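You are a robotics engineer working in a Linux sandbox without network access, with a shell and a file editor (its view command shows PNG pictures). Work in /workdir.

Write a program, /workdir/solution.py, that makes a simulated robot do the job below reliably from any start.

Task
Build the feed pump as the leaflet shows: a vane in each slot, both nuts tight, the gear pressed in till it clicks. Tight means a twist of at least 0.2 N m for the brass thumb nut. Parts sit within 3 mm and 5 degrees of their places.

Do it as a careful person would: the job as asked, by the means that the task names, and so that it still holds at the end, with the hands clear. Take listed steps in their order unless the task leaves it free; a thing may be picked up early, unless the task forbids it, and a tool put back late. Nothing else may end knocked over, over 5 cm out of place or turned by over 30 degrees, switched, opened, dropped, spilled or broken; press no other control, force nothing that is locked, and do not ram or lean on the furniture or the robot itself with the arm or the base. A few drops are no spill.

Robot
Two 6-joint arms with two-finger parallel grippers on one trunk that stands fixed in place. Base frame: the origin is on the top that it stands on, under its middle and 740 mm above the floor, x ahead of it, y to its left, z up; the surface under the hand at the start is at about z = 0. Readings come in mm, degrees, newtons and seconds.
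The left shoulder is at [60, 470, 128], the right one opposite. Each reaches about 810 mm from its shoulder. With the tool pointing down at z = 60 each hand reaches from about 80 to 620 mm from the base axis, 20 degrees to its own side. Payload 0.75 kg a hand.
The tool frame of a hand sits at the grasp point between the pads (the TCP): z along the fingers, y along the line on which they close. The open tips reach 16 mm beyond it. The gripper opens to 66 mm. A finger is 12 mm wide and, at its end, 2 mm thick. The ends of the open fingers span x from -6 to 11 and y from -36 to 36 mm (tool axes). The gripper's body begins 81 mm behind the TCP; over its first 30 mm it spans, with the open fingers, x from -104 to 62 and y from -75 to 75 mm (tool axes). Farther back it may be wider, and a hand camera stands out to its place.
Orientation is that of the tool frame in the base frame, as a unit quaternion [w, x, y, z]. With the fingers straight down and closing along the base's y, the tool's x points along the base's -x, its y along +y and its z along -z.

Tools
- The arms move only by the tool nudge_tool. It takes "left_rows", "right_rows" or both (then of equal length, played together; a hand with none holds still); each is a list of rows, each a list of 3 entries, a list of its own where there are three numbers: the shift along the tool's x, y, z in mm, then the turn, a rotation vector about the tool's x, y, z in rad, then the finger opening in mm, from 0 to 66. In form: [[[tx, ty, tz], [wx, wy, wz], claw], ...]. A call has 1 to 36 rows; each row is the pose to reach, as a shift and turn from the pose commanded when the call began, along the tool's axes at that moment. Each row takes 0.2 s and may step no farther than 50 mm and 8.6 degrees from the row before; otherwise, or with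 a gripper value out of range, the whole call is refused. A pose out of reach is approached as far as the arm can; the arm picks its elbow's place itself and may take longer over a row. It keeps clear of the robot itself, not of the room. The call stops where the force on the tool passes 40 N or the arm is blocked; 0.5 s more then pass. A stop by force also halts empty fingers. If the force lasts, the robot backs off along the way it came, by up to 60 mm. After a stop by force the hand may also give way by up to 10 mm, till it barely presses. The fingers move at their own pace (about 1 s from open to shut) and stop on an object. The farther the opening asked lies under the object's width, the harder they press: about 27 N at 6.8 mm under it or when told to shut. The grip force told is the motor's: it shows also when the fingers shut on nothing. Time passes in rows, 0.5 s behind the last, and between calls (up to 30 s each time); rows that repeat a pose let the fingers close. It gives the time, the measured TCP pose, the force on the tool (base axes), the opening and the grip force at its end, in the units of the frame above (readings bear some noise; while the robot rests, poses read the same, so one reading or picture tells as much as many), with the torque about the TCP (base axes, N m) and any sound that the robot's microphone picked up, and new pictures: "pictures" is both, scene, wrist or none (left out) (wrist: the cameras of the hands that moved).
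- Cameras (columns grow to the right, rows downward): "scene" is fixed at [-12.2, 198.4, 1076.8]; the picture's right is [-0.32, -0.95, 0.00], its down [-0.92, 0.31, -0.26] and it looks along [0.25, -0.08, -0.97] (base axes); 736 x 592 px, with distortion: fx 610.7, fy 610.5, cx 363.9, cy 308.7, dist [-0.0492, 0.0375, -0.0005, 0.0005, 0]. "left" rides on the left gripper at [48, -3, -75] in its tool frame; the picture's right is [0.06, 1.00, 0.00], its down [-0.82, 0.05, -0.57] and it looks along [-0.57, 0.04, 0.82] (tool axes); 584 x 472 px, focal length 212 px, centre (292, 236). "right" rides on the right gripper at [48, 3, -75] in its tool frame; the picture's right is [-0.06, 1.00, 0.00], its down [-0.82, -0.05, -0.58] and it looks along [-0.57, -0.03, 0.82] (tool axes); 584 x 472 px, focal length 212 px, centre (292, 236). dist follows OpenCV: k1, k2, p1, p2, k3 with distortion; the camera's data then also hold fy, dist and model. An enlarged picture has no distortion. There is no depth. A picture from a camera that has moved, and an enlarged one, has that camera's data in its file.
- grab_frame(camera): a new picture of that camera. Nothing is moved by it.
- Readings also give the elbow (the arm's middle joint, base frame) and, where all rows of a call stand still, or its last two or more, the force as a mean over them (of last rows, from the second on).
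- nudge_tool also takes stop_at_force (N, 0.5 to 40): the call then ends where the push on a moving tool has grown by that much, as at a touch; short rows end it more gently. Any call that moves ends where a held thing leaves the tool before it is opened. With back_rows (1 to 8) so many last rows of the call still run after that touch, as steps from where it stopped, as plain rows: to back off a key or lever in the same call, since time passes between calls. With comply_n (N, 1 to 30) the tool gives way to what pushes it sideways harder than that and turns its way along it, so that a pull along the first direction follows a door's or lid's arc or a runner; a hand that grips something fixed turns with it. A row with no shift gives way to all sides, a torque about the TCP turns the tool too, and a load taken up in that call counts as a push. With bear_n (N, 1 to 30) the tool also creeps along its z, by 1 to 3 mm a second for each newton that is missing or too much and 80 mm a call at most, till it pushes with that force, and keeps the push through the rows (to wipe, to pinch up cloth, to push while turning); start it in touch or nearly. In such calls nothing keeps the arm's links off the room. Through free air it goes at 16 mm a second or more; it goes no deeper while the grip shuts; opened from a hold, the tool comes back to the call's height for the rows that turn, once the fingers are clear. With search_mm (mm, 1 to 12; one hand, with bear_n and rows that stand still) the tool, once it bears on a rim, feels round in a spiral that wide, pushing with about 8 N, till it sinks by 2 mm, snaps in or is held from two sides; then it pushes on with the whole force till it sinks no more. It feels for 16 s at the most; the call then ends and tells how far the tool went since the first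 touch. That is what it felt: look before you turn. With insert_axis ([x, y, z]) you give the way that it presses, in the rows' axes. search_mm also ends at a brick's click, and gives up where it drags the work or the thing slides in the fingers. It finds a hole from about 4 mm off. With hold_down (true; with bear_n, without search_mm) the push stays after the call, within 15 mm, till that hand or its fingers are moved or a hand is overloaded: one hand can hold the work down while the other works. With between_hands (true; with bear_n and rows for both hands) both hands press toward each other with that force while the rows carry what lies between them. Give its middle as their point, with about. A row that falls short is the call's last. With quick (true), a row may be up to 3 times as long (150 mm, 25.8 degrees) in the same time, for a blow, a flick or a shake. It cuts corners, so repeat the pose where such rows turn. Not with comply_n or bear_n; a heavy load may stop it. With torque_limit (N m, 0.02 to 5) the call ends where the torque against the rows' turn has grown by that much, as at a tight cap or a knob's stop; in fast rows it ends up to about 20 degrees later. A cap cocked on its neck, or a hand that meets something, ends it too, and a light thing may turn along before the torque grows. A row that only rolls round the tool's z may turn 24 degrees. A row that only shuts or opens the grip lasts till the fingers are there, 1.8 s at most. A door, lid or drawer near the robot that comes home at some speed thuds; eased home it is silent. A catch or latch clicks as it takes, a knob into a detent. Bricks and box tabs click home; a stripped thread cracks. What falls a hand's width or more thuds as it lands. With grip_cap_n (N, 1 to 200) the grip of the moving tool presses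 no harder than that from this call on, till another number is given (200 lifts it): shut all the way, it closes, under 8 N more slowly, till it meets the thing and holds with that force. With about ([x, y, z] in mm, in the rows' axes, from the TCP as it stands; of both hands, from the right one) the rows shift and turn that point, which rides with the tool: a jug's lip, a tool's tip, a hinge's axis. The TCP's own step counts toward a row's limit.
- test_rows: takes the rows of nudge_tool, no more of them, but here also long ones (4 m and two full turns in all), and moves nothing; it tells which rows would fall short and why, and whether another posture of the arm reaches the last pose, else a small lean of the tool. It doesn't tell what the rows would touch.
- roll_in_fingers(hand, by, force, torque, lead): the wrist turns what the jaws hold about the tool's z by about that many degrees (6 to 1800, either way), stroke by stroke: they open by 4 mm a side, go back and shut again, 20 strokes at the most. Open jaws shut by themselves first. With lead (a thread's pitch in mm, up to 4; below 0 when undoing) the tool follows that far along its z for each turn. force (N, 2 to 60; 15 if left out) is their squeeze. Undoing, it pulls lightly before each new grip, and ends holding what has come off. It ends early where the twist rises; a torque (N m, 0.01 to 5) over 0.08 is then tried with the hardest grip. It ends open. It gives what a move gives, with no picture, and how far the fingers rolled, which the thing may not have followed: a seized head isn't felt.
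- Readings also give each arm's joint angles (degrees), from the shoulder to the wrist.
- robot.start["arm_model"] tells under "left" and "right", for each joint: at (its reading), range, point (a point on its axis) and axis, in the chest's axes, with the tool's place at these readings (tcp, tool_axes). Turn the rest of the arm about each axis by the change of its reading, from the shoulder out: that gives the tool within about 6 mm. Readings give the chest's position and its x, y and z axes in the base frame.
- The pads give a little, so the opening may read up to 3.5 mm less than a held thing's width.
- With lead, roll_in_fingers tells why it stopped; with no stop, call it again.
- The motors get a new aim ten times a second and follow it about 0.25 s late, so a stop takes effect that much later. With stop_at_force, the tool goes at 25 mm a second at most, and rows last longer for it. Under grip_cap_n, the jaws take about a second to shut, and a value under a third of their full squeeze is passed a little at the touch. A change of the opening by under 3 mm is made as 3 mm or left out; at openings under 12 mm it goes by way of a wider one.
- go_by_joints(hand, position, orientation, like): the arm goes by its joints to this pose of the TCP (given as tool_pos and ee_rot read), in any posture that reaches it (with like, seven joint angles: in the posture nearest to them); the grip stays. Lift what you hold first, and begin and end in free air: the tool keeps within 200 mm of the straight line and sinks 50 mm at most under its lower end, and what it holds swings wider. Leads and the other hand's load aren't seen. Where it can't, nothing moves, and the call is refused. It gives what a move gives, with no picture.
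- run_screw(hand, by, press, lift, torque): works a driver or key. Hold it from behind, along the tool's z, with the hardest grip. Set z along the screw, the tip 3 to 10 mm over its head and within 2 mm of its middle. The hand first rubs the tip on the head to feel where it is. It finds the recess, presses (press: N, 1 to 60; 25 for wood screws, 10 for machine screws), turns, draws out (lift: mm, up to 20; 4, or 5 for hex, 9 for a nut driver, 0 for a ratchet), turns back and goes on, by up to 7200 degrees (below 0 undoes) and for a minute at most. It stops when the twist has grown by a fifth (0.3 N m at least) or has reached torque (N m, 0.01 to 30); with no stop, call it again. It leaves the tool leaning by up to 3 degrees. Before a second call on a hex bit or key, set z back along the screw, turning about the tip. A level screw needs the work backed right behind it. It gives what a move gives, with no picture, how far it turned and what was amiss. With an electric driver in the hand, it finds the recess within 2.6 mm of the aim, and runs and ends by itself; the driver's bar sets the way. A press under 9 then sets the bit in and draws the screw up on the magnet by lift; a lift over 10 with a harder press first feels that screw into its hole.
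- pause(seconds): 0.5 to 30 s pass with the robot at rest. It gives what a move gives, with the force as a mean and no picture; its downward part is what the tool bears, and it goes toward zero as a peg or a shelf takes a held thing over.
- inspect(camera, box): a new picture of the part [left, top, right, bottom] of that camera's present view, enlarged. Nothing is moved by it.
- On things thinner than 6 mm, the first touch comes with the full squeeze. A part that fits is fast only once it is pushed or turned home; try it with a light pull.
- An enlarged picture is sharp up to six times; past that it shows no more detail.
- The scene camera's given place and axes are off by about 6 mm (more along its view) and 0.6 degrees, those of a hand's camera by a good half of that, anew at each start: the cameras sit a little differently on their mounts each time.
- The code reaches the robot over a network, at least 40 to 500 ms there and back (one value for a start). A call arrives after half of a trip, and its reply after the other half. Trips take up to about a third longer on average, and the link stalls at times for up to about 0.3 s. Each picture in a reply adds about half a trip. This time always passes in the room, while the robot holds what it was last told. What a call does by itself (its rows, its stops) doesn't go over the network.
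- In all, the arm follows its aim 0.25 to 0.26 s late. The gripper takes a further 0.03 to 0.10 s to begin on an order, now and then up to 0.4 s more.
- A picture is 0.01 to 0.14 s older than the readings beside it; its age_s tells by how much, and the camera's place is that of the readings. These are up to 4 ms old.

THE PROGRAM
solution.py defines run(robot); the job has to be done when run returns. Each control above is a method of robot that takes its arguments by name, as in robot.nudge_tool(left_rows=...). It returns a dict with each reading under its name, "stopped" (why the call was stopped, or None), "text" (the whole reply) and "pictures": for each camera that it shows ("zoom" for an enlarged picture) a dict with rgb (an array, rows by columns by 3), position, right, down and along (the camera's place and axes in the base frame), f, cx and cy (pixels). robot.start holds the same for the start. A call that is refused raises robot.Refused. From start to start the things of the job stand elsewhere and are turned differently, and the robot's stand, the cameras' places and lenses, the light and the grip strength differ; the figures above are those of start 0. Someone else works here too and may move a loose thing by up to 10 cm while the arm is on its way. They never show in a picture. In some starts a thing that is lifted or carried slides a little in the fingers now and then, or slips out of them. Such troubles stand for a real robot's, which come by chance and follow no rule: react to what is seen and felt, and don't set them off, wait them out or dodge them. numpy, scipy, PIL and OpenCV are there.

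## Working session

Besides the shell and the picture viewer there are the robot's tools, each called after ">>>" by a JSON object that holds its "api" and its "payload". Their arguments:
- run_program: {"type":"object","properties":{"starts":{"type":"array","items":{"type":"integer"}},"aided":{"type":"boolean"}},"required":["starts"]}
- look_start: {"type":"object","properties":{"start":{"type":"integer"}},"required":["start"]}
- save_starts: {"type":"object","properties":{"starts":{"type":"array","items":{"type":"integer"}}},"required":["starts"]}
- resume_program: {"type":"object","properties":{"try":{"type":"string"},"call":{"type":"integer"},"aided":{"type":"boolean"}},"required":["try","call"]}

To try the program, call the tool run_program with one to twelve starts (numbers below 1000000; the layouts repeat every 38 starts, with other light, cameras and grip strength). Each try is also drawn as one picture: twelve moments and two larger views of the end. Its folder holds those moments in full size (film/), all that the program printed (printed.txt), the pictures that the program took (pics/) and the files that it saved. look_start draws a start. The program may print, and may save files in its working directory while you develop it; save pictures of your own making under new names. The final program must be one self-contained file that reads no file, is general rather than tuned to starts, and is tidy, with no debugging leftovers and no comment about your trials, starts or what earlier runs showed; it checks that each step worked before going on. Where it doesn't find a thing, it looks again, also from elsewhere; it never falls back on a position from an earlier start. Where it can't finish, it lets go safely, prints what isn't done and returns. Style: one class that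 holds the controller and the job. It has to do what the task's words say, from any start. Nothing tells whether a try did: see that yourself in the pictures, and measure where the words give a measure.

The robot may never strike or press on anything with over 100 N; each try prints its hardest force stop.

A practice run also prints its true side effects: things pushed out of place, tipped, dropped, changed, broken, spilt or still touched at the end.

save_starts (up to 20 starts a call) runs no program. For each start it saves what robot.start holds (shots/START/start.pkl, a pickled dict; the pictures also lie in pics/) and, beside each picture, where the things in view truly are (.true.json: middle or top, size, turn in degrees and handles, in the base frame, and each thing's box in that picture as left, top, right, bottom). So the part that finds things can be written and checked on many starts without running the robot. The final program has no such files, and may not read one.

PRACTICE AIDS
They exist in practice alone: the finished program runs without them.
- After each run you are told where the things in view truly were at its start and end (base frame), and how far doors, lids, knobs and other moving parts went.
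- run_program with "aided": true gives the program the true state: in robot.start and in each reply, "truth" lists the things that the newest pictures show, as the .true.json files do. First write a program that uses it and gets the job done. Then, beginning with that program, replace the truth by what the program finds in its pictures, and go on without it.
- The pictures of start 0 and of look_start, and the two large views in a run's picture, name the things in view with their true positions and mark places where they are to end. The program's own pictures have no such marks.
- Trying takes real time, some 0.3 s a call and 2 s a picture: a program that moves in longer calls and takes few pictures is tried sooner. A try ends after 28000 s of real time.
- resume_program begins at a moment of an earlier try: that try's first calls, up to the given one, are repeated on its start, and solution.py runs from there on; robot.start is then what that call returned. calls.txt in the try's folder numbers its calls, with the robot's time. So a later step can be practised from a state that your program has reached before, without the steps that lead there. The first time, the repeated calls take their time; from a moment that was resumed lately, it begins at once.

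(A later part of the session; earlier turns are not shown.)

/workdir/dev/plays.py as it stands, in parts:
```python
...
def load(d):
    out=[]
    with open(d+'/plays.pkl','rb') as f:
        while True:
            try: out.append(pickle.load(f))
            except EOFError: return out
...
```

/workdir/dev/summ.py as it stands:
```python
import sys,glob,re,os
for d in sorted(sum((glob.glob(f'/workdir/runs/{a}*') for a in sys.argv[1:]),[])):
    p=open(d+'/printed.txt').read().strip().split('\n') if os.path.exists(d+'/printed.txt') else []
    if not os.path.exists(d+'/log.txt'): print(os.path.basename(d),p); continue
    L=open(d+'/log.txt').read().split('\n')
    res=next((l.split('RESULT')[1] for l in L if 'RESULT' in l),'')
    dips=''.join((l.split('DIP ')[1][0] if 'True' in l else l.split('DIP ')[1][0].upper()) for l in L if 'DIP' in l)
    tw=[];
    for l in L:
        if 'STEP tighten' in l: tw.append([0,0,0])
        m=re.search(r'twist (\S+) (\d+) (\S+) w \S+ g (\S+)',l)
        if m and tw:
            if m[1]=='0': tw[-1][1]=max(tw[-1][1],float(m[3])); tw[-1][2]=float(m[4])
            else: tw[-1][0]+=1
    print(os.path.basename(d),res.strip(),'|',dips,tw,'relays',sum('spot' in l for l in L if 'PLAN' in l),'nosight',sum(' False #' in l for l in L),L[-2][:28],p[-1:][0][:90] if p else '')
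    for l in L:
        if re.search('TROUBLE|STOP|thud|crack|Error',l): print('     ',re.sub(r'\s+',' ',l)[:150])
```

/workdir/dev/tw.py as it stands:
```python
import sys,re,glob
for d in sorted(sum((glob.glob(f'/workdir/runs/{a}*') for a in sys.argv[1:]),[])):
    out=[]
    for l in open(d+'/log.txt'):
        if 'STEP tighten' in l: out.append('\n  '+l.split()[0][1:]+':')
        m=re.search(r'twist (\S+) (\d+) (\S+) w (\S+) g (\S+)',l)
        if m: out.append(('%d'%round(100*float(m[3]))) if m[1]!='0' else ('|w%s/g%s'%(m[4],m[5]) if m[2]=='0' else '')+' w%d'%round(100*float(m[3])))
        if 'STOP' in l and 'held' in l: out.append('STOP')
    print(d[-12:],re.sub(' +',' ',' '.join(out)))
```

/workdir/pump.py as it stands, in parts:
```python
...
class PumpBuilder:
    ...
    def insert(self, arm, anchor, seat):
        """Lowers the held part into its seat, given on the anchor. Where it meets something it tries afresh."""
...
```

>>> {"api": "run_program", "payload": {"starts": [152,156,159,164,165,167,169,172,174,176,178,179]}}

```text
start 152: the program ran to its end; ended at 1253 s after 626 calls; force stops 0; side effects: none; picture: runs/042_start152/film.png
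truly, at the start (base frame, mm): feed pump block middle [340.0, 167.0, 41.0], turned -131.0 degrees; bronze wear plate middle [391.0, 395.0, 15.0], turned -77.0 degrees; pump liner middle [203.0, 336.0, 10.0], turned -86.0 degrees; pump rotor middle [440.0, -156.0, 20.0], turned 142.0 degrees; pump vane middle [216.0, -57.0, 10.0], turned -131.0 degrees; pump vane middle [224.0, 147.0, 10.0], turned 92.0 degrees; pump vane middle [88.0, 6.0, 10.0], turned -150.0 degrees; pump vane middle [230.0, 193.0, 10.0], turned 45.0 degrees; pump cover middle [135.0, 141.0, 5.0], turned 168.0 degrees; brass thumb nut middle [169.0, -8.0, 8.0], turned -122.0 degrees; brass thumb nut middle [441.0, 9.0, 8.0], turned -14.0 degrees; drive gear middle [199.0, -130.0, 21.0], turned 156.0 degrees; shaft rack middle [370.0, -50.0, 13.0], turned -90.0 degrees; vane rack middle [290.0, -50.0, 6.0], turned -90.0 degrees; leaflet middle [580.0, 159.0, 133.0], turned -88.0 degrees; plate rest middle [391.0, 395.0, 6.0], turned -77.0 degrees
truly, at the end (base frame, mm): feed pump block middle [340.0, 167.0, 41.0], turned -131.0 degrees; bronze wear plate middle [340.0, 167.0, 35.0], turned -130.0 degrees; pump liner middle [340.0, 167.0, 47.0], turned -131.0 degrees; pump rotor middle [342.0, 169.0, 37.0], turned -131.0 degrees; pump cover middle [341.0, 167.0, 62.0], turned -131.0 degrees; brass thumb nut middle [364.0, 195.0, 74.0], turned -118.0 degrees; brass thumb nut middle [316.0, 139.0, 74.0], turned 106.0 degrees; drive gear middle [342.0, 169.0, 64.0], turned 140.0 degrees; sooty nozzle middle [275.0, -650.0, 121.0], turned -90.0 degrees; scrap tray middle [275.0, -465.0, 13.0], turned -90.0 degrees; plate rest middle [391.0, 395.0, 6.0], turned -77.0 degrees; leaflet middle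 [569.0, -650.0, 133.0], turned -90.0 degrees; new nozzle middle [275.0, -800.0, 27.0], turned -90.0 degrees
The pump is built.

start 156: the program ran to its end; ended at 1610 s after 762 calls; force stops 0; side effects: none; picture: runs/042_start156/film.png
truly, at the start (base frame, mm): feed pump block middle [321.0, 263.0, 41.0], turned 170.0 degrees; bronze wear plate middle [380.0, 401.0, 15.0], turned -62.0 degrees; pump liner middle [261.0, 395.0, 10.0], turned 172.0 degrees; pump rotor middle [425.0, 123.0, 20.0], turned -117.0 degrees; pump vane middle [329.0, -97.0, 10.0], turned -70.0 degrees; pump vane middle [227.0, -84.0, 10.0], turned 164.0 degrees; pump vane middle [461.0, -1.0, 10.0], turned -92.0 degrees; pump vane middle [102.0, 224.0, 10.0], turned 34.0 degrees; pump cover middle [203.0, 133.0, 5.0], turned -31.0 degrees; brass thumb nut middle [303.0, 165.0, 8.0], turned -13.0 degrees; brass thumb nut middle [343.0, 115.0, 8.0], turned 43.0 degrees; vane rack middle [290.0, 0.0, 6.0], turned -90.0 degrees; shaft rack middle [370.0, 0.0, 13.0], turned -90.0 degrees; plate rest middle [380.0, 401.0, 6.0], turned -62.0 degrees; leaflet middle [615.0, 199.0, 133.0], turned -96.0 degrees
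truly, at the end (base frame, mm): feed pump block middle [321.0, 264.0, 41.0], turned 169.0 degrees; bronze wear plate middle [321.0, 263.0, 35.0], turned 169.0 degrees; pump liner middle [321.0, 263.0, 47.0], turned 169.0 degrees; pump rotor middle [324.0, 263.0, 37.0], turned -101.0 degrees; pump vane middle [327.0, 277.0, 47.0], turned -103.0 degrees; pump cover middle [321.0, 264.0, 62.0], turned 169.0 degrees; brass thumb nut middle [284.0, 270.0, 74.0], turned -79.0 degrees; brass thumb nut middle [357.0, 257.0, 74.0], turned -27.0 degrees; drive gear middle [324.0, 263.0, 64.0], turned -4.0 degrees; sooty nozzle middle [275.0, -600.0, 121.0], turned -90.0 degrees; scrap tray middle [275.0, -415.0, 13.0], turned -90.0 degrees; plate rest middle [380.0, 401.0, 6.0], turned -62.0 degrees; leaflet middle [569.0, -600.0, 133.0], turned -90.0 degrees; new nozzle middle [275.0, -750.0, 27.0], turned -90.0 degrees
Setback: the gear is not where it was
The pump is built.

start 159: the program ran to its end; ended at 1285 s after 671 calls; force stops 0; side effects: none; picture: runs/042_start159/film.png
truly, at the start (base frame, mm): feed pump block middle [190.0, 48.0, 41.0], turned 177.0 degrees; bronze wear plate middle [372.0, 298.0, 15.0], turned -117.0 degrees; pump liner middle [260.0, 158.0, 10.0], turned 1.0 degrees; pump rotor middle [159.0, -123.0, 20.0], turned 41.0 degrees; pump vane middle [422.0, -134.0, 10.0], turned 67.0 degrees; pump vane middle [432.0, 22.0, 10.0], turned -62.0 degrees; pump vane middle [114.0, -199.0, 10.0], turned -37.0 degrees; pump vane middle [315.0, -26.0, 10.0], turned -92.0 degrees; pump cover middle [247.0, 337.0, 5.0], turned 43.0 degrees; brass thumb nut middle [118.0, 173.0, 8.0], turned 58.0 degrees; brass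 thumb nut middle [433.0, -259.0, 8.0], turned -14.0 degrees; drive gear middle [227.0, -139.0, 21.0], turned 71.0 degrees; shaft rack middle [370.0, -150.0, 13.0], turned -90.0 degrees; vane rack middle [290.0, -150.0, 6.0], turned -90.0 degrees; leaflet middle [589.0, 43.0, 133.0], turned -95.0 degrees; plate rest middle [372.0, 298.0, 6.0], turned -117.0 degrees
truly, at the end (base frame, mm): feed pump block middle [190.0, 48.0, 41.0], turned 176.0 degrees; bronze wear plate middle [190.0, 47.0, 35.0], turned 176.0 degrees; pump liner middle [190.0, 47.0, 47.0], turned -4.0 degrees; pump vane middle [208.0, 46.0, 47.0], turned -3.0 degrees; pump vane middle [194.0, 62.0, 47.0], turned 85.0 degrees; pump vane middle [192.0, 33.0, 47.0], turned -95.0 degrees; pump cover middle [190.0, 48.0, 62.0], turned 175.0 degrees; brass thumb nut middle [227.0, 45.0, 74.0], turned -28.0 degrees; brass thumb nut middle [153.0, 50.0, 74.0], turned -28.0 degrees; drive gear middle [193.0, 47.0, 64.0], turned 40.0 degrees; scrap tray middle [275.0, -565.0, 13.0], turned -90.0 degrees; vane rack middle [290.0, -150.0, 6.0], turned -90.0 degrees; shaft rack middle [370.0, -150.0, 13.0], turned -90.0 degrees; plate rest middle [372.0, 298.0, 6.0], turned -117.0 degrees
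Setback: the rotor slipped out
Setback: the cover is not where it was
Setback: the nut slipped out
The pump is built.

start 164: the program ran to its end; ended at 1105 s after 591 calls; force stops 0; side effects: none; picture: runs/042_start164/film.png
truly, at the start (base frame, mm): feed pump block middle [301.0, 25.0, 41.0], turned -84.0 degrees; bronze wear plate middle [402.0, 268.0, 15.0], turned -69.0 degrees; pump liner middle [117.0, 131.0, 10.0], turned -180.0 degrees; pump rotor middle [194.0, -187.0, 20.0], turned 172.0 degrees; pump vane middle [400.0, -36.0, 10.0], turned -33.0 degrees; pump vane middle [421.0, 57.0, 10.0], turned -145.0 degrees; pump vane middle [347.0, 130.0, 10.0], turned -1.0 degrees; pump vane middle [221.0, 20.0, 10.0], turned 42.0 degrees; pump cover middle [266.0, 314.0, 5.0], turned 74.0 degrees; brass thumb nut middle [292.0, 226.0, 8.0], turned 108.0 degrees; brass thumb nut middle [366.0, -287.0, 8.0], turned -112.0 degrees; drive gear middle [442.0, -263.0, 21.0], turned 179.0 degrees; shaft rack middle [370.0, -150.0, 13.0], turned -90.0 degrees; vane rack middle [290.0, -150.0, 6.0], turned -90.0 degrees; plate rest middle [402.0, 268.0, 6.0], turned -69.0 degrees; leaflet middle [588.0, 47.0, 133.0], turned -85.0 degrees
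truly, at the end (base frame, mm): feed pump block middle [301.0, 25.0, 41.0], turned -84.0 degrees; bronze wear plate middle [301.0, 25.0, 35.0], turned -84.0 degrees; pump liner middle [301.0, 25.0, 47.0], turned 96.0 degrees; pump vane middle [284.0, 25.0, 47.0], turned -171.0 degrees; pump vane middle [316.0, 30.0, 47.0], turned 4.0 degrees; pump vane middle [302.0, 12.0, 47.0], turned -83.0 degrees; pump cover middle [301.0, 25.0, 62.0], turned -84.0 degrees; brass thumb nut middle [297.0, 62.0, 74.0], turned 87.0 degrees; brass thumb nut middle [305.0, -12.0, 74.0], turned -108.0 degrees; drive gear middle [301.0, 28.0, 64.0], turned -147.0 degrees; scrap tray middle [275.0, -565.0, 13.0], turned -90.0 degrees; vane rack middle [290.0, -150.0, 6.0], turned -90.0 degrees; shaft rack middle [370.0, -150.0, 13.0], turned -90.0 degrees
Setback: the liner is not where it was
The pump is built.

start 165: the program ran to its end; ended at 1269 s after 758 calls; force stops 0; side effects: none; picture: runs/042_start165/film.png
truly, at the start (base frame, mm): feed pump block middle [167.0, 219.0, 41.0], turned 164.0 degrees; bronze wear plate middle [428.0, 86.0, 15.0], turned -84.0 degrees; pump liner middle [186.0, -51.0, 10.0], turned -23.0 degrees; pump rotor middle [197.0, -275.0, 20.0], turned -104.0 degrees; pump vane middle [272.0, -351.0, 10.0], turned 92.0 degrees; pump vane middle [276.0, -85.0, 10.0], turned -108.0 degrees; pump vane middle [327.0, -77.0, 10.0], turned 77.0 degrees; pump vane middle [380.0, -76.0, 10.0], turned 101.0 degrees; pump cover middle [238.0, 83.0, 5.0], turned -135.0 degrees; brass thumb nut middle [275.0, -25.0, 8.0], turned 112.0 degrees; brass thumb nut middle [319.0, -120.0, 8.0], turned -142.0 degrees; drive gear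 middle [88.0, -75.0, 21.0], turned -53.0 degrees; shaft rack middle [370.0, -250.0, 13.0], turned -90.0 degrees; vane rack middle [290.0, -250.0, 6.0], turned -90.0 degrees; plate rest middle [428.0, 86.0, 6.0], turned -84.0 degrees; leaflet middle [622.0, -55.0, 133.0], turned -91.0 degrees
truly, at the end (base frame, mm): feed pump block middle [167.0, 220.0, 41.0], turned 163.0 degrees; bronze wear plate middle [168.0, 220.0, 35.0], turned 163.0 degrees; pump liner middle [167.0, 219.0, 47.0], turned -17.0 degrees; pump vane middle [165.0, 202.0, 47.0], turned 74.0 degrees; pump vane middle [175.0, 234.0, 47.0], turned -107.0 degrees; pump vane middle [157.0, 223.0, 47.0], turned -16.0 degrees; pump cover middle [168.0, 219.0, 62.0], turned 163.0 degrees; brass thumb nut middle [132.0, 231.0, 74.0], turned 69.0 degrees; brass thumb nut middle [203.0, 209.0, 74.0], turned -151.0 degrees; drive gear middle [171.0, 219.0, 64.0], turned -41.0 degrees; vane rack middle [290.0, -250.0, 6.0], turned -90.0 degrees; shaft rack middle [370.0, -250.0, 13.0], turned -90.0 degrees; scrap tray middle [275.0, -665.0, 13.0], turned -90.0 degrees; sooty nozzle middle [275.0, -850.0, 121.0], turned -90.0 degrees
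Setback: the cover is not where it was
The pump is built.

start 167: the program ran to its end; ended at 1207 s after 642 calls; force stops 0; side effects: none; picture: runs/042_start167/film.png
truly, at the start (base frame, mm): feed pump block middle [228.0, 163.0, 41.0], turned -179.0 degrees; bronze wear plate middle [389.0, 231.0, 15.0], turned -66.0 degrees; pump liner middle [241.0, 283.0, 10.0], turned 142.0 degrees; pump rotor middle [96.0, -67.0, 20.0], turned 57.0 degrees; pump vane middle [155.0, -40.0, 10.0], turned 119.0 degrees; pump vane middle [345.0, 51.0, 10.0], turned 96.0 degrees; pump vane middle [334.0, -45.0, 10.0], turned 91.0 degrees; pump vane middle [241.0, -6.0, 10.0], turned 89.0 degrees; pump cover middle [96.0, 84.0, 5.0], turned -83.0 degrees; brass thumb nut middle [224.0, 35.0, 8.0], turned -35.0 degrees; brass thumb nut middle [338.0, -259.0, 8.0], turned -105.0 degrees; drive gear middle [444.0, -118.0, 21.0], turned -109.0 degrees; shaft rack middle [370.0, -150.0, 13.0], turned -90.0 degrees; vane rack middle [290.0, -150.0, 6.0], turned -90.0 degrees; plate rest middle [389.0, 231.0, 6.0], turned -66.0 degrees; leaflet middle [606.0, 9.0, 133.0], turned -93.0 degrees
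truly, at the end (base frame, mm): feed pump block middle [227.0, 164.0, 41.0], turned -179.0 degrees; bronze wear plate middle [228.0, 163.0, 35.0], turned -179.0 degrees; pump liner middle [228.0, 163.0, 47.0], turned -179.0 degrees; pump vane middle [246.0, 163.0, 47.0], turned -180.0 degrees; pump cover middle [228.0, 163.0, 62.0], turned -179.0 degrees; brass thumb nut middle [264.0, 165.0, 74.0], turned -51.0 degrees; brass thumb nut middle [190.0, 163.0, 74.0], turned -149.0 degrees; drive gear middle [231.0, 164.0, 64.0], turned -82.0 degrees; scrap tray middle [275.0, -565.0, 13.0], turned -90.0 degrees; sooty nozzle middle [275.0, -750.0, 121.0], turned -90.0 degrees; vane rack middle [290.0, -150.0, 6.0], turned -90.0 degrees; shaft rack middle [370.0, -150.0, 13.0], turned -90.0 degrees
The pump is built.

start 169: the program ran to its end; ended at 1028 s after 601 calls; force stops 0; side effects: none; picture: runs/042_start169/film.png
truly, at the start (base frame, mm): feed pump block middle [190.0, 36.0, 41.0], turned 103.0 degrees; bronze wear plate middle [412.0, 308.0, 15.0], turned -75.0 degrees; pump liner middle [281.0, 281.0, 10.0], turned -93.0 degrees; pump rotor middle [290.0, 96.0, 20.0], turned -53.0 degrees; pump vane middle [417.0, 141.0, 10.0], turned -153.0 degrees; pump vane middle [375.0, 128.0, 10.0], turned -139.0 degrees; pump vane middle [280.0, -213.0, 10.0], turned 129.0 degrees; pump vane middle [418.0, 96.0, 10.0], turned 66.0 degrees; pump cover middle [124.0, 221.0, 5.0], turned 147.0 degrees; brass thumb nut middle [328.0, 15.0, 8.0], turned -3.0 degrees; brass thumb nut middle [66.0, -58.0, 8.0], turned 71.0 degrees; drive gear middle [301.0, 175.0, 21.0], turned -28.0 degrees; shaft rack middle [370.0, -100.0, 13.0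], turned -90.0 degrees; vane rack middle [290.0, -100.0, 6.0], turned -90.0 degrees; plate rest middle [412.0, 308.0, 6.0], turned -75.0 degrees; leaflet middle [613.0, 182.0, 133.0], turned -100.0 degrees
truly, at the end (base frame, mm): feed pump block middle [190.0, 36.0, 41.0], turned 103.0 degrees; bronze wear plate middle [190.0, 36.0, 35.0], turned 103.0 degrees; pump liner middle [190.0, 37.0, 47.0], turned -77.0 degrees; pump rotor middle [191.0, 33.0, 37.0], turned 14.0 degrees; pump vane middle [187.0, 47.0, 47.0], turned 101.0 degrees; pump vane middle [174.0, 29.0, 47.0], turned 14.0 degrees; pump vane middle [194.0, 19.0, 47.0], turned 104.0 degrees; pump cover middle [190.0, 36.0, 62.0], turned 103.0 degrees; brass thumb nut middle [198.0, 0.0, 74.0], turned -40.0 degrees; brass thumb nut middle [181.0, 72.0, 74.0], turned -121.0 degrees; drive gear middle [191.0, 33.0, 64.0], turned -44.0 degrees; scrap tray middle [275.0, -515.0, 13.0], turned -90.0 degrees; sooty nozzle middle [275.0, -700.0, 121.0], turned -90.0 degrees; leaflet middle [569.0, -700.0, 133.0], turned -90.0 degrees; plate rest middle [412.0, 308.0, 6.0], turned -75.0 degrees
The pump is built.

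start 172: the program ran to its end; ended at 1129 s after 609 calls; force stops 0; side effects: none; picture: runs/042_start172/film.png
truly, at the start (base frame, mm): feed pump block middle [196.0, 80.0, 41.0], turned 55.0 degrees; bronze wear plate middle [300.0, 260.0, 15.0], turned -98.0 degrees; pump liner middle [346.0, 96.0, 10.0], turned -177.0 degrees; pump rotor middle [490.0, -134.0, 20.0], turned 55.0 degrees; pump vane middle [167.0, -112.0, 10.0], turned 109.0 degrees; pump vane middle [363.0, -2.0, 10.0], turned -88.0 degrees; pump vane middle [305.0, -36.0, 10.0], turned 50.0 degrees; pump vane middle [99.0, -80.0, 10.0], turned -92.0 degrees; pump cover middle [60.0, 256.0, 5.0], turned 87.0 degrees; brass thumb nut middle [228.0, -51.0, 8.0], turned -166.0 degrees; brass thumb nut middle [425.0, -310.0, 8.0], turned -166.0 degrees; drive gear middle [27.0, -178.0, 21.0], turned 12.0 degrees; shaft rack middle [370.0, -150.0, 13.0], turned -90.0 degrees; vane rack middle [290.0, -150.0, 6.0], turned -90.0 degrees; plate rest middle [300.0, 260.0, 6.0], turned -98.0 degrees; leaflet middle [589.0, 148.0, 133.0], turned -80.0 degrees
truly, at the end (base frame, mm): feed pump block middle [197.0, 80.0, 41.0], turned 54.0 degrees; bronze wear plate middle [196.0, 80.0, 35.0], turned 54.0 degrees; pump liner middle [197.0, 79.0, 47.0], turned 54.0 degrees; pump vane middle [183.0, 86.0, 47.0], turned 143.0 degrees; pump vane middle [208.0, 67.0, 47.0], turned -36.0 degrees; pump cover middle [197.0, 79.0, 62.0], turned 54.0 degrees; brass thumb nut middle [218.0, 110.0, 74.0], turned 102.0 degrees; brass thumb nut middle [175.0, 50.0, 74.0], turned -131.0 degrees; drive gear middle [195.0, 77.0, 64.0], turned 5.0 degrees; scrap tray middle [275.0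, -565.0, 13.0], turned -90.0 degrees; sooty nozzle middle [275.0, -750.0, 121.0], turned -90.0 degrees; vane rack middle [290.0, -150.0, 6.0], turned -90.0 degrees; shaft rack middle [370.0, -150.0, 13.0], turned -90.0 degrees; plate rest middle [300.0, 260.0, 6.0], turned -98.0 degrees
The pump is built.

start 174: the program ran to its end; ended at 1232 s after 687 calls; force stops 0; side effects: none; picture: runs/042_start174/film.png
truly, at the start (base frame, mm): feed pump block middle [361.0, 130.0, 41.0], turned 175.0 degrees; bronze wear plate middle [378.0, 253.0, 15.0], turned -82.0 degrees; pump liner middle [271.0, 314.0, 10.0], turned 11.0 degrees; pump rotor middle [331.0, 33.0, 20.0], turned -40.0 degrees; pump vane middle [212.0, -102.0, 10.0], turned 176.0 degrees; pump vane middle [211.0, 96.0, 10.0], turned 52.0 degrees; pump vane middle [233.0, -153.0, 10.0], turned -17.0 degrees; pump vane middle [229.0, 2.0, 10.0], turned 103.0 degrees; pump cover middle [113.0, -56.0, 5.0], turned -44.0 degrees; brass thumb nut middle [240.0, -35.0, 8.0], turned -80.0 degrees; brass thumb nut middle [331.0, -270.0, 8.0], turned 81.0 degrees; drive gear middle [196.0, -212.0, 21.0], turned 142.0 degrees; plate rest middle [378.0, 253.0, 6.0], turned -82.0 degrees; vane rack middle [290.0, -150.0, 6.0], turned -90.0 degrees; shaft rack middle [370.0, -150.0, 13.0], turned -90.0 degrees; leaflet middle [615.0, 38.0, 133.0], turned -102.0 degrees
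truly, at the end (base frame, mm): feed pump block middle [361.0, 130.0, 41.0], turned 175.0 degrees; bronze wear plate middle [361.0, 131.0, 35.0], turned 175.0 degrees; pump liner middle [361.0, 130.0, 47.0], turned -5.0 degrees; pump rotor middle [364.0, 130.0, 37.0], turned -7.0 degrees; pump vane middle [379.0, 128.0, 47.0], turned 174.0 degrees; pump cover middle [361.0, 130.0, 62.0], turned 174.0 degrees; brass thumb nut middle [398.0, 127.0, 74.0], turned -81.0 degrees; brass thumb nut middle [324.0, 134.0, 74.0], turned 106.0 degrees; drive gear middle [364.0, 130.0, 64.0], turned 166.0 degrees; scrap tray middle [275.0, -565.0, 13.0], turned -90.0 degrees; vane rack middle [290.0, -150.0, 6.0], turned -90.0 degrees; shaft rack middle [370.0, -150.0, 13.0], turned -90.0 degrees
The pump is built.

start 176: the program ran to its end; ended at 1099 s after 663 calls; force stops 0; side effects: none; picture: runs/042_start176/film.png
truly, at the start (base frame, mm): feed pump block middle [335.0, 132.0, 41.0], turned 127.0 degrees; bronze wear plate middle [360.0, 294.0, 15.0], turned -109.0 degrees; pump liner middle [224.0, 363.0, 10.0], turned -121.0 degrees; pump rotor middle [166.0, -175.0, 20.0], turned 106.0 degrees; pump vane middle [341.0, 0.0, 10.0], turned 142.0 degrees; pump vane middle [214.0, 121.0, 10.0], turned -89.0 degrees; pump vane middle [296.0, 7.0, 10.0], turned 103.0 degrees; pump vane middle [434.0, -161.0, 10.0], turned 58.0 degrees; pump cover middle [151.0, 240.0, 5.0], turned -147.0 degrees; brass thumb nut middle [175.0, 11.0, 8.0], turned -43.0 degrees; brass thumb nut middle [552.0, -112.0, 8.0], turned 116.0 degrees; drive gear middle [116.0, -8.0, 21.0], turned 33.0 degrees; shaft rack middle [370.0, -100.0, 13.0], turned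 -90.0 degrees; vane rack middle [290.0, -100.0, 6.0], turned -90.0 degrees; plate rest middle [360.0, 294.0, 6.0], turned -109.0 degrees; leaflet middle [561.0, 198.0, 133.0], turned -93.0 degrees
truly, at the end (base frame, mm): feed pump block middle [335.0, 132.0, 41.0], turned 127.0 degrees; bronze wear plate middle [335.0, 132.0, 35.0], turned 127.0 degrees; pump liner middle [335.0, 131.0, 47.0], turned -53.0 degrees; pump vane middle [349.0, 138.0, 47.0], turned -142.0 degrees; pump vane middle [327.0, 142.0, 47.0], turned -51.0 degrees; pump vane middle [346.0, 118.0, 47.0], turned 127.0 degrees; pump vane middle [325.0, 120.0, 47.0], turned 38.0 degrees; pump cover middle [335.0, 131.0, 62.0], turned 127.0 degrees; brass thumb nut middle [357.0, 102.0, 74.0], turned -48.0 degrees; brass thumb nut middle [313.0, 161.0, 74.0], turned 133.0 degrees; drive gear middle [337.0, 129.0, 64.0], turned -73.0 degrees; scrap tray middle [275.0, -515.0, 13.0], turned -90.0 degrees; sooty nozzle middle [275.0, -700.0, 121.0], turned -90.0 degrees; leaflet middle [569.0, -700.0, 133.0], turned -90.0 degrees; plate rest middle [360.0, 294.0, 6.0], turned -109.0 degrees
The pump is built.

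start 178: the program ran to its end; ended at 1413 s after 745 calls; force stops 0; side effects: none; picture: runs/042_start178/film.png
truly, at the start (base frame, mm): feed pump block middle [192.0, 148.0, 41.0], turned 33.0 degrees; bronze wear plate middle [414.0, 344.0, 15.0], turned -79.0 degrees; pump liner middle [305.0, 303.0, 10.0], turned 117.0 degrees; pump rotor middle [422.0, 144.0, 20.0], turned 94.0 degrees; pump vane middle [285.0, -161.0, 10.0], turned -176.0 degrees; pump vane middle [443.0, -154.0, 10.0], turned 153.0 degrees; pump vane middle [224.0, 32.0, 10.0], turned -94.0 degrees; pump vane middle [199.0, -105.0, 10.0], turned -122.0 degrees; pump cover middle [117.0, 269.0, 5.0], turned -177.0 degrees; brass thumb nut middle [434.0, -65.0, 8.0], turned -136.0 degrees; brass thumb nut middle [350.0, 164.0, 8.0], turned -35.0 degrees; drive gear middle [114.0, -51.0, 21.0], turned -147.0 degrees; vane rack middle [290.0, -50.0, 6.0], turned -90.0 degrees; shaft rack middle [370.0, -50.0, 13.0], turned -90.0 degrees; plate rest middle [414.0, 344.0, 6.0], turned -79.0 degrees; leaflet middle [609.0, 131.0, 133.0], turned -99.0 degrees
truly, at the end (base frame, mm): feed pump block middle [192.0, 148.0, 41.0], turned 32.0 degrees; bronze wear plate middle [192.0, 148.0, 35.0], turned 32.0 degrees; pump liner middle [192.0, 148.0, 47.0], turned 32.0 degrees; pump rotor middle [190.0, 146.0, 37.0], turned 32.0 degrees; pump vane middle [202.0, 154.0, 47.0], turned 35.0 degrees; pump vane middle [177.0, 139.0, 47.0], turned 32.0 degrees; pump vane middle [197.0, 134.0, 47.0], turned -58.0 degrees; pump vane middle [180.0, 161.0, 47.0], turned 122.0 degrees; pump cover middle [192.0, 148.0, 62.0], turned 32.0 degrees; brass thumb nut middle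 [161.0, 129.0, 74.0], turned -125.0 degrees; brass thumb nut middle [223.0, 168.0, 74.0], turned -108.0 degrees; drive gear middle [190.0, 146.0, 64.0], turned -93.0 degrees; sooty nozzle middle [275.0, -650.0, 121.0], turned -90.0 degrees; scrap tray middle [275.0, -465.0, 13.0], turned -90.0 degrees; leaflet middle [569.0, -650.0, 133.0], turned -90.0 degrees; plate rest middle [414.0, 344.0, 6.0], turned -79.0 degrees
Setback: the gear is not where it was
The pump is built.

start 179: the program ran to its end; ended at 1323 s after 707 calls; force stops 0; side effects: none; picture: runs/042_start179/film.png
truly, at the start (base frame, mm): feed pump block middle [163.0, 43.0, 41.0], turned 73.0 degrees; bronze wear plate middle [306.0, 266.0, 15.0], turned -128.0 degrees; pump liner middle [165.0, 217.0, 10.0], turned 16.0 degrees; pump rotor middle [122.0, -175.0, 20.0], turned -45.0 degrees; pump vane middle [419.0, -70.0, 10.0], turned -7.0 degrees; pump vane middle [182.0, -141.0, 10.0], turned -76.0 degrees; pump vane middle [288.0, -11.0, 10.0], turned -146.0 degrees; pump cover middle [361.0, 83.0, 5.0], turned -19.0 degrees; brass thumb nut middle [480.0, 95.0, 8.0], turned 173.0 degrees; brass thumb nut middle [304.0, 171.0, 8.0], turned 44.0 degrees; drive gear middle [279.0, 42.0, 21.0], turned -168.0 degrees; shaft rack middle [370.0, -150.0, 13.0], turned -90.0 degrees; vane rack middle [290.0, -150.0, 6.0], turned -90.0 degrees; plate rest middle [306.0, 266.0, 6.0], turned -128.0 degrees; leaflet middle [626.0, 76.0, 133.0], turned -92.0 degrees
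truly, at the end (base frame, mm): feed pump block middle [163.0, 43.0, 41.0], turned 73.0 degrees; bronze wear plate middle [163.0, 43.0, 35.0], turned 72.0 degrees; pump liner middle [163.0, 42.0, 47.0], turned -107.0 degrees; pump vane middle [177.0, 36.0, 47.0], turned 163.0 degrees; pump vane middle [148.0, 44.0, 47.0], turned -17.0 degrees; pump cover middle [163.0, 42.0, 62.0], turned 73.0 degrees; brass thumb nut middle [174.0, 78.0, 74.0], turned -118.0 degrees; brass thumb nut middle [152.0, 8.0, 74.0], turned -1.0 degrees; drive gear middle [162.0, 40.0, 64.0], turned 177.0 degrees; scrap tray middle [275.0, -565.0, 13.0], turned -90.0 degrees; vane rack middle [290.0, -150.0, 6.0], turned -90.0 degrees; shaft rack middle [370.0, -150.0, 13.0], turned -90.0 degrees; plate rest middle [306.0, 266.0, 6.0], turned -128.0 degrees
The pump is built.
```

```bash
cd /workdir && python dev/summ.py 042 | cut -c1-220 | head -120; python dev/tw.py 042 | sed -E 's/^( [0-9]+:).*[^w0-9 /g.|-]?( [0-9-]+ [0-9-]+ [0-9-]+ [0-9-]+ \|.*)/\1 \2/' | cut -c1-330 | head -60
```

```text
042_start152 layout 0 err 2.9 5.4 | plrvvvvcnng [[29, 0.31, 33.5], [35, 0.27, 33.7]] relays 1 nosight 3 [626 t1253 r1268] END The pump is built.
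042_start156 layout 4 err 8.2 13.0 | plrvvvvcnng [[35, 0.25, 26.3], [38, 0.3, 25.7]] relays 4 nosight 7 [762 t1609 r1592] END The pump is built.
      [713 t1516 r1524] TROUBLE RuntimeError('the gear is not where it was')
042_start159 layout 7 err 1.7 3.1 | plrvvvvcnng [[37, 0.34, 32.7], [32, 0.33, 32.8]] relays 1 nosight 8 [671 t1284 r1258] END The pump is built.
       STOP 164 nudge_tool stopped in row 6 (right hand): the held thing left the tool; the commanded pose is now the measured one
      [164 t304 r258] TROUBLE RuntimeError('the rotor slipped out')
      [345 t633 r489] TROUBLE RuntimeError('the cover is not where it was')
       STOP 516 nudge_tool stopped in row 7 (right hand): the held thing left the tool; the commanded pose is now the measured one
      [516 t971 r913] TROUBLE RuntimeError('the nut slipped out')
042_start164 layout 12 err 3.6 6.1 | plrvvvvcnng [[30, 0.34, 33.1], [29, 0.32, 33.0]] relays 0 nosight 6 [591 t1105 r1104] END The pump is built.
      [111 t198 r184] TROUBLE RuntimeError('the liner is not where it was')
042_start165 layout 13 err 2.8 4.5 | plrvvvvcnng [[38, 0.24, 22.0], [34, 0.27, 22.1]] relays 3 nosight 7 [758 t1269 r1282] END The pump is built.
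      [353 t566 r447] TROUBLE RuntimeError('the cover is not where it was')
042_start167 layout 15 err 3.6 5.5 | plrvvvvcnng [[28, 0.37, 33.4], [32, 0.32, 33.6]] relays 3 nosight 4 [642 t1207 r1199] END The pump is built.
042_start169 layout 17 err 3.8 5.2 | plrvvvvcnng [[29, 0.31, 27.9], [33, 0.34, 28.1]] relays 0 nosight 5 [601 t1028 r1040] END The pump is built.
042_start172 layout 20 err 5.2 7.2 | plrvvvvcnng [[37, 0.3, 26.4], [30, 0.31, 26.5]] relays 0 nosight 3 [609 t1129 r1209] END The pump is built.
042_start174 layout 22 err 3.3 4.6 | pLlrvvvvcnng [[30, 0.31, 33.0], [30, 0.34, 32.8]] relays 4 nosight 4 [687 t1232 r1211] END The pump is built.
042_start176 layout 24 err 5.0 6.6 | plrvvvvcnng [[29, 0.33, 33.1], [26, 0.34, 33.1]] relays 3 nosight 5 [663 t1099 r1147] END The pump is built.
042_start178 layout 26 err 3.4 5.0 | plrvvvvcnng [[32, 0.32, 32.2], [34, 0.32, 32.2]] relays 4 nosight 6 [745 t1413 r1351] END The pump is built.
      [683 t1300 r1276] TROUBLE RuntimeError('the gear is not where it was')
042_start179 layout 27 err 5.2 7.3 | plrvvvvcnng [[33, 0.29, 30.0], [35, 0.3, 29.7]] relays 1 nosight 3 [707 t1323 r1333] END The pump is built.
042_start152 
 376:  5 5 1 14 |w24.5/g33.3 w6 w12 w16 w19 w20 w11 w12 w19 w29 w31 
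 469:  3 9 6 13 |w24.8/g32.8 w-2 w13 w9 w19 w23 w23 w25 w19 w14 w15 14 |w24.8/g32.9 w-5 w26 w19 w14 w9 w16 w24 w20 w22 w15 11 |w24.5/g33.2 w4 w25 w23 w19 w5 w14 w19 w25 w22 w16 6 9 14 |w24.5/g33.5 w5 w27 w22 w27 w13 w14 w24 w12 w9 w22
042_start156 
 414:  3 0 8 11 |w24.4/g25.9 w-3 w17 w20 w22 w20 w21 w18 w10 w17 w22 17 |w24.9/g26.5 w6 w12 w13 w13 w22 w21 w17 w15 w12 w16 14 |w24.9/g25.7 w4 w12 w14 w5 w16 w25 w22 w14 w9 w16 16 |w24.9/g26.0 w2 w17 w16 w11 w11 w23 w20 w20 w19 w15 
 562:  3 9 7 16 |w24.4/g25.6 w-3 w25 w17 w18 w14 w10 w18 w24 w24 w24 10 |w24.6/g25.8 w-6 w16 w22 w19 w12 w19 w14 w22 w25 w27 13 |w24.9/g25.6 w-4 w10 w18 w24 w25 w17 w16 w21 w28 w27 9 11 |w24.9/g26.1 w-5 w8 w13 w25 w24 w20 w14 w15 w20 w30
042_start159 STOP 
 409:  5 3 6 14 |w24.8/g32.7 w-2 w13 w17 w16 w22 w25 w25 w23 w18 w13 7 15 |w24.5/g33.2 w5 w29 w20 w16 w12 w14 w20 w29 w23 w22 5 8 17 |w24.5/g33.8 w4 w27 w34 STOP 
 553:  6 3 6 15 |w24.5/g33.1 w-6 w14 w19 w20 w30 w33
042_start164 
 368:  5 6 4 13 |w24.4/g32.4 w-1 w13 w12 w16 w27 w24 w27 w34 
 474:  3 1 5 13 |w24.4/g33.2 w-5 w19 w15 w20 w21 w25 w31 w32
042_start165 
 422:  8 3 7 10 |w24.9/g22.0 w-8 w13 w20 w20 w18 w17 w18 w10 w15 w18 8 13 |w25.1/g21.6 w0 w16 w14 w13 w24 w22 w20 w15 w10 w21 12 |w25.1/g21.8 w-4 w20 w14 w10 w21 w18 w22 w19 w12 w15 14 |w24.9/g22.1 w1 w16 w14 w13 w15 w19 w22 w18 w10 w14 
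 563:  -1 1 1 13 |w24.4/g22.1 w0 w18 w20 w14 w13 w20 w20 w23 w25 w26 9 12 |w24.9/g22.0 w-6 w12 w12 w21 w23 w20 w16 w20 w25 w27 7 14 |w25.1/g22.2 w-1 w11 w15 w18 w20 w21 w18 w17 w20 w25 10 |w25.1/g21.9 w-3 w15 w12 w15 w19 w21 w16 w11 w19 w22
042_start167 
 371:  4 3 9 16 |w24.2/g33.8 w2 w28 w27 w20 w17 w18 w26 w37 
 503:  3 2 9 20 |w24.8/g32.5 w-3 w14 w22 w27 w32
042_start169 
 370:  5 6 9 13 |w24.2/g28.4 w-2 w17 w29 w22 w19 w17 w17 w30 w31 w28 
 471:  4 4 1 13 |w25.0/g28.4 w-3 w8 w14 w15 w14 w14 w24 w28 w29 w24 9 13 |w24.5/g27.9 w-3 w19 w34
042_start172 
 347:  2 3 4 17 |w25.1/g25.9 w2 w14 w9 w13 w18 w20 w24 w18 w20 w14 10 |w24.7/g25.9 w-4 w26 w19 w15 w17 w9 w21 w23 w22 w18 8 9 14 |w24.3/g25.7 w4 w19 w28 w27 w15 w21 w22 w26 w19 w16 10 |w24.7/g26.0 w0 w14 w24 w30 w25 w16 w20 w21 w7 w12 
 488:  6 6 3 16 |w24.7/g25.7 w-2 w15 w18 w29 w24 w31 w27 w10 w17 w22
042_start174 
 405:  8 8 5 14 |w24.5/g32.4 w2 w14 w19 w23 w28 w29 w30 w18 w23 w29 19 |w24.8/g32.6 w5 w29 w25 w3 w23 w30 w31 w31 w25 w16 
 546:  7 1 8 17 |w24.8/g32.9 w2 w28 w26 w21 w17 w20 w31 w29 w34
042_start176 
 413:  5 4 4 11 |w24.5/g33.1 w2 w12 w11 w18 w22 w27 w25 w33 
 534:  4 6 4 10 |w24.2/g32.9 w-4 w1 w1 w4 w6 w-1 w4 w1 w4 w7 10 |w24.2/g32.8 w-7 w12 w18 w17 w23 w26 w31 w34
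042_start178 
 429:  1 4 1 11 |w24.5/g31.9 w2 w11 w16 w22 w25 w19 w14 w17 w25 w30 14 |w24.8/g32.0 w2 w20 w16 w20 w24 w29 w25 w19 w19 w21 17 |w24.8/g32.1 w3 w19 w21 w15 w27 w28 w32 
 559:  1 4 5 11 |w24.8/g32.1 w1 w12 w23 w19 w17 w16 w15 w24 w28 w29 7 10 |w24.5/g31.6 w-3 w16 w26 w30 w32
042_start179 
 401:  2 7 3 15 |w24.4/g30.6 w0 w12 w22 w15 w17 w11 w13 w22 w26 w26 7 18 |w24.8/g29.6 w-4 w10 w10 w16 w20 w14 w12 w10 w21 w29 11 |w24.8/g29.4 w-5 w12 w10 w16 w27 w22 w15 w15 w15 w21 13 |w24.8/g29.8 w1 w16 w8 w11 w20 w18 w20 w16 w11 w19 
 548:  4 6 3 18 |w24.8/g29.9 w0 w13 w9 w11 w18 w22 w23 w22 w15 w6 7 11 |w24.6/g29.7 w2 w19 w16 w10 w8 w16 w18 w22 w22 w16 6 12 |w24.6/g29.3 w1 w26 w23 w18 w13 w9 w20 w22 w21 w19 12 |w24.4/g30.1 w-3 w25 w30 w24 w10 w11 w19 w7 w3 w17
```

View /workdir/runs/042_start159/film.png

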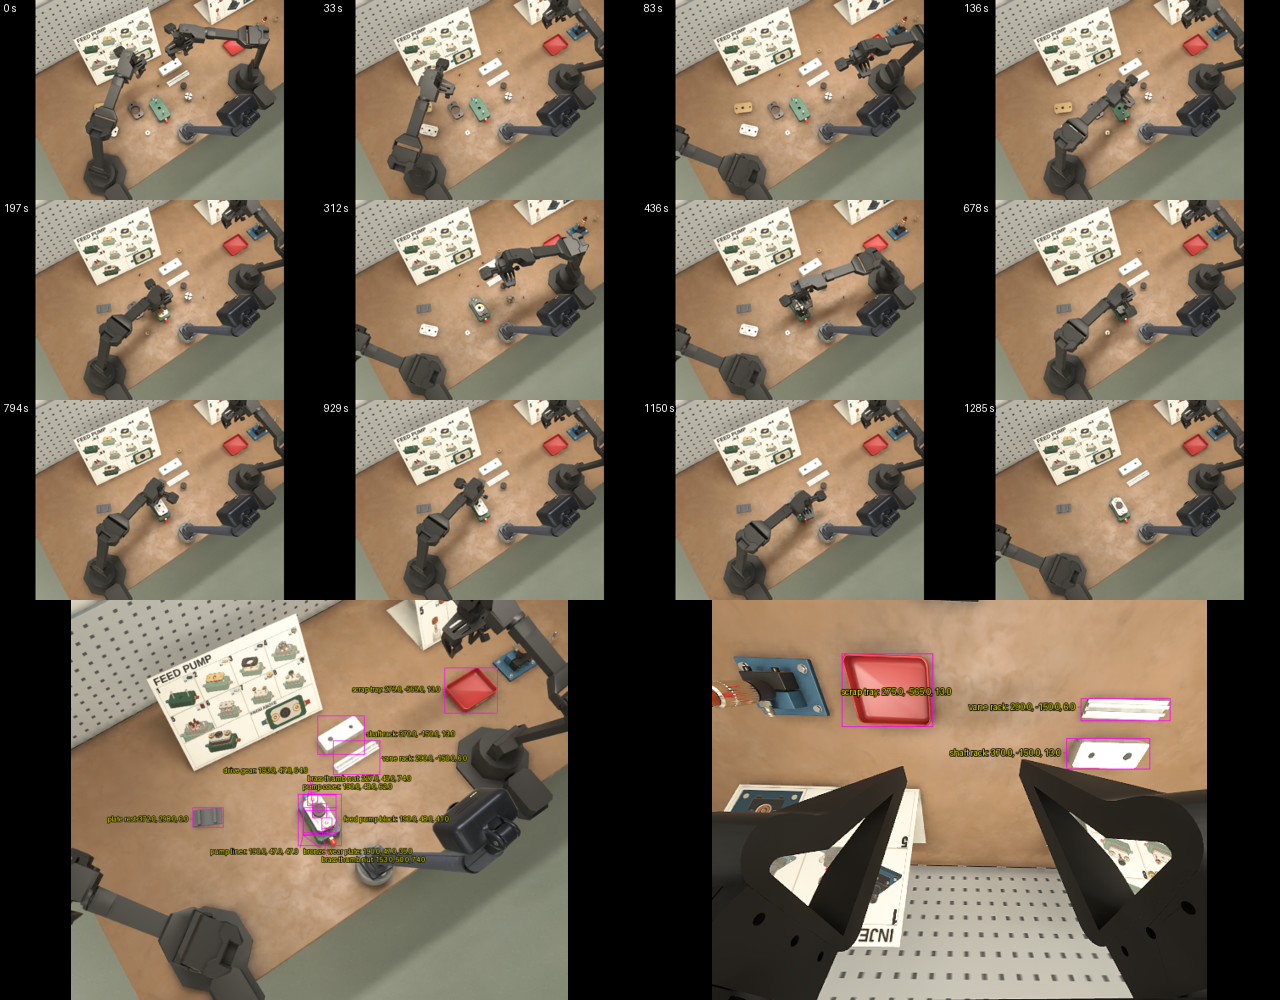

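```bash
cd /workdir && cat > dev/slips.py <<'E'
import glob,pickle,re,sys,numpy as np
sys.path.insert(0,'/workdir')
np.set_printoptions(suppress=True,precision=0)
for d in sorted(glob.glob('runs/*/')):
    try: f=open(d+'plays.pkl','rb')
    except Exception: continue
    recs=[]
    while True:
        try: recs.append(pickle.load(f))
        except Exception: break
    for i,r in enumerate(recs):
        if r.get('stop') and 'held thing' in r['stop']:
            j=i
            while j>0 and recs[j-1]['held']==r['held'] and recs[j-1]['hand']==r['hand']: j-=1
            print(d,r['n'],r['held'],r['hand'],'calls since grasp',i-j,'dt',round(r['t1']-recs[j]['t0'],1) if 't1' in r else '', 'pos',r.get('pos'),'first',recs[j].get('pos'),r['stop'][:22],len(r['aims']))
E
python dev/slips.py; grep -l "thud" runs/*/log.txt | head -30; grep -h "slipped" runs/*/log.txt | wc -l
```

```text
runs/032_start48/ 242 vane right calls since grasp 1 dt 4.4 pos [383.4, -48.0, 138.0] first [402.5, -56.1, 45.6] stopped in row 7 (righ 16
runs/036_start104/ 73 plate left calls since grasp 7 dt 19.7 pos [362.8, 90.2, 83.8] first [373.3, 342.1, 45.3] stopped in row 4 (left 6
runs/036_start85/ 105 liner left calls since grasp 1 dt 4.0 pos [70.8, 274.5, 129.8] first [57.7, 274.3, 41.4] stopped in row 5 (left 30
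runs/036_start85/ 427 nut left calls since grasp 1 dt 4.7 pos [360.3, 389.2, 141.3] first [389.0, 352.3, 41.1] stopped in row 7 (left 15
runs/042_start159/ 163 rotor right calls since grasp 1 dt 5.0 pos [174.4, -73.6, 159.5] first [160.7, -124.0, 65.8] stopped in row 6 (righ 17
runs/042_start159/ 515 nut right calls since grasp 0 dt 2.3 pos [431.3, -260.2, 39.3] first [431.3, -260.2, 39.3] stopped in row 7 (righ 7
runs/014_start32/log.txt
runs/015_start1/log.txt
6
```

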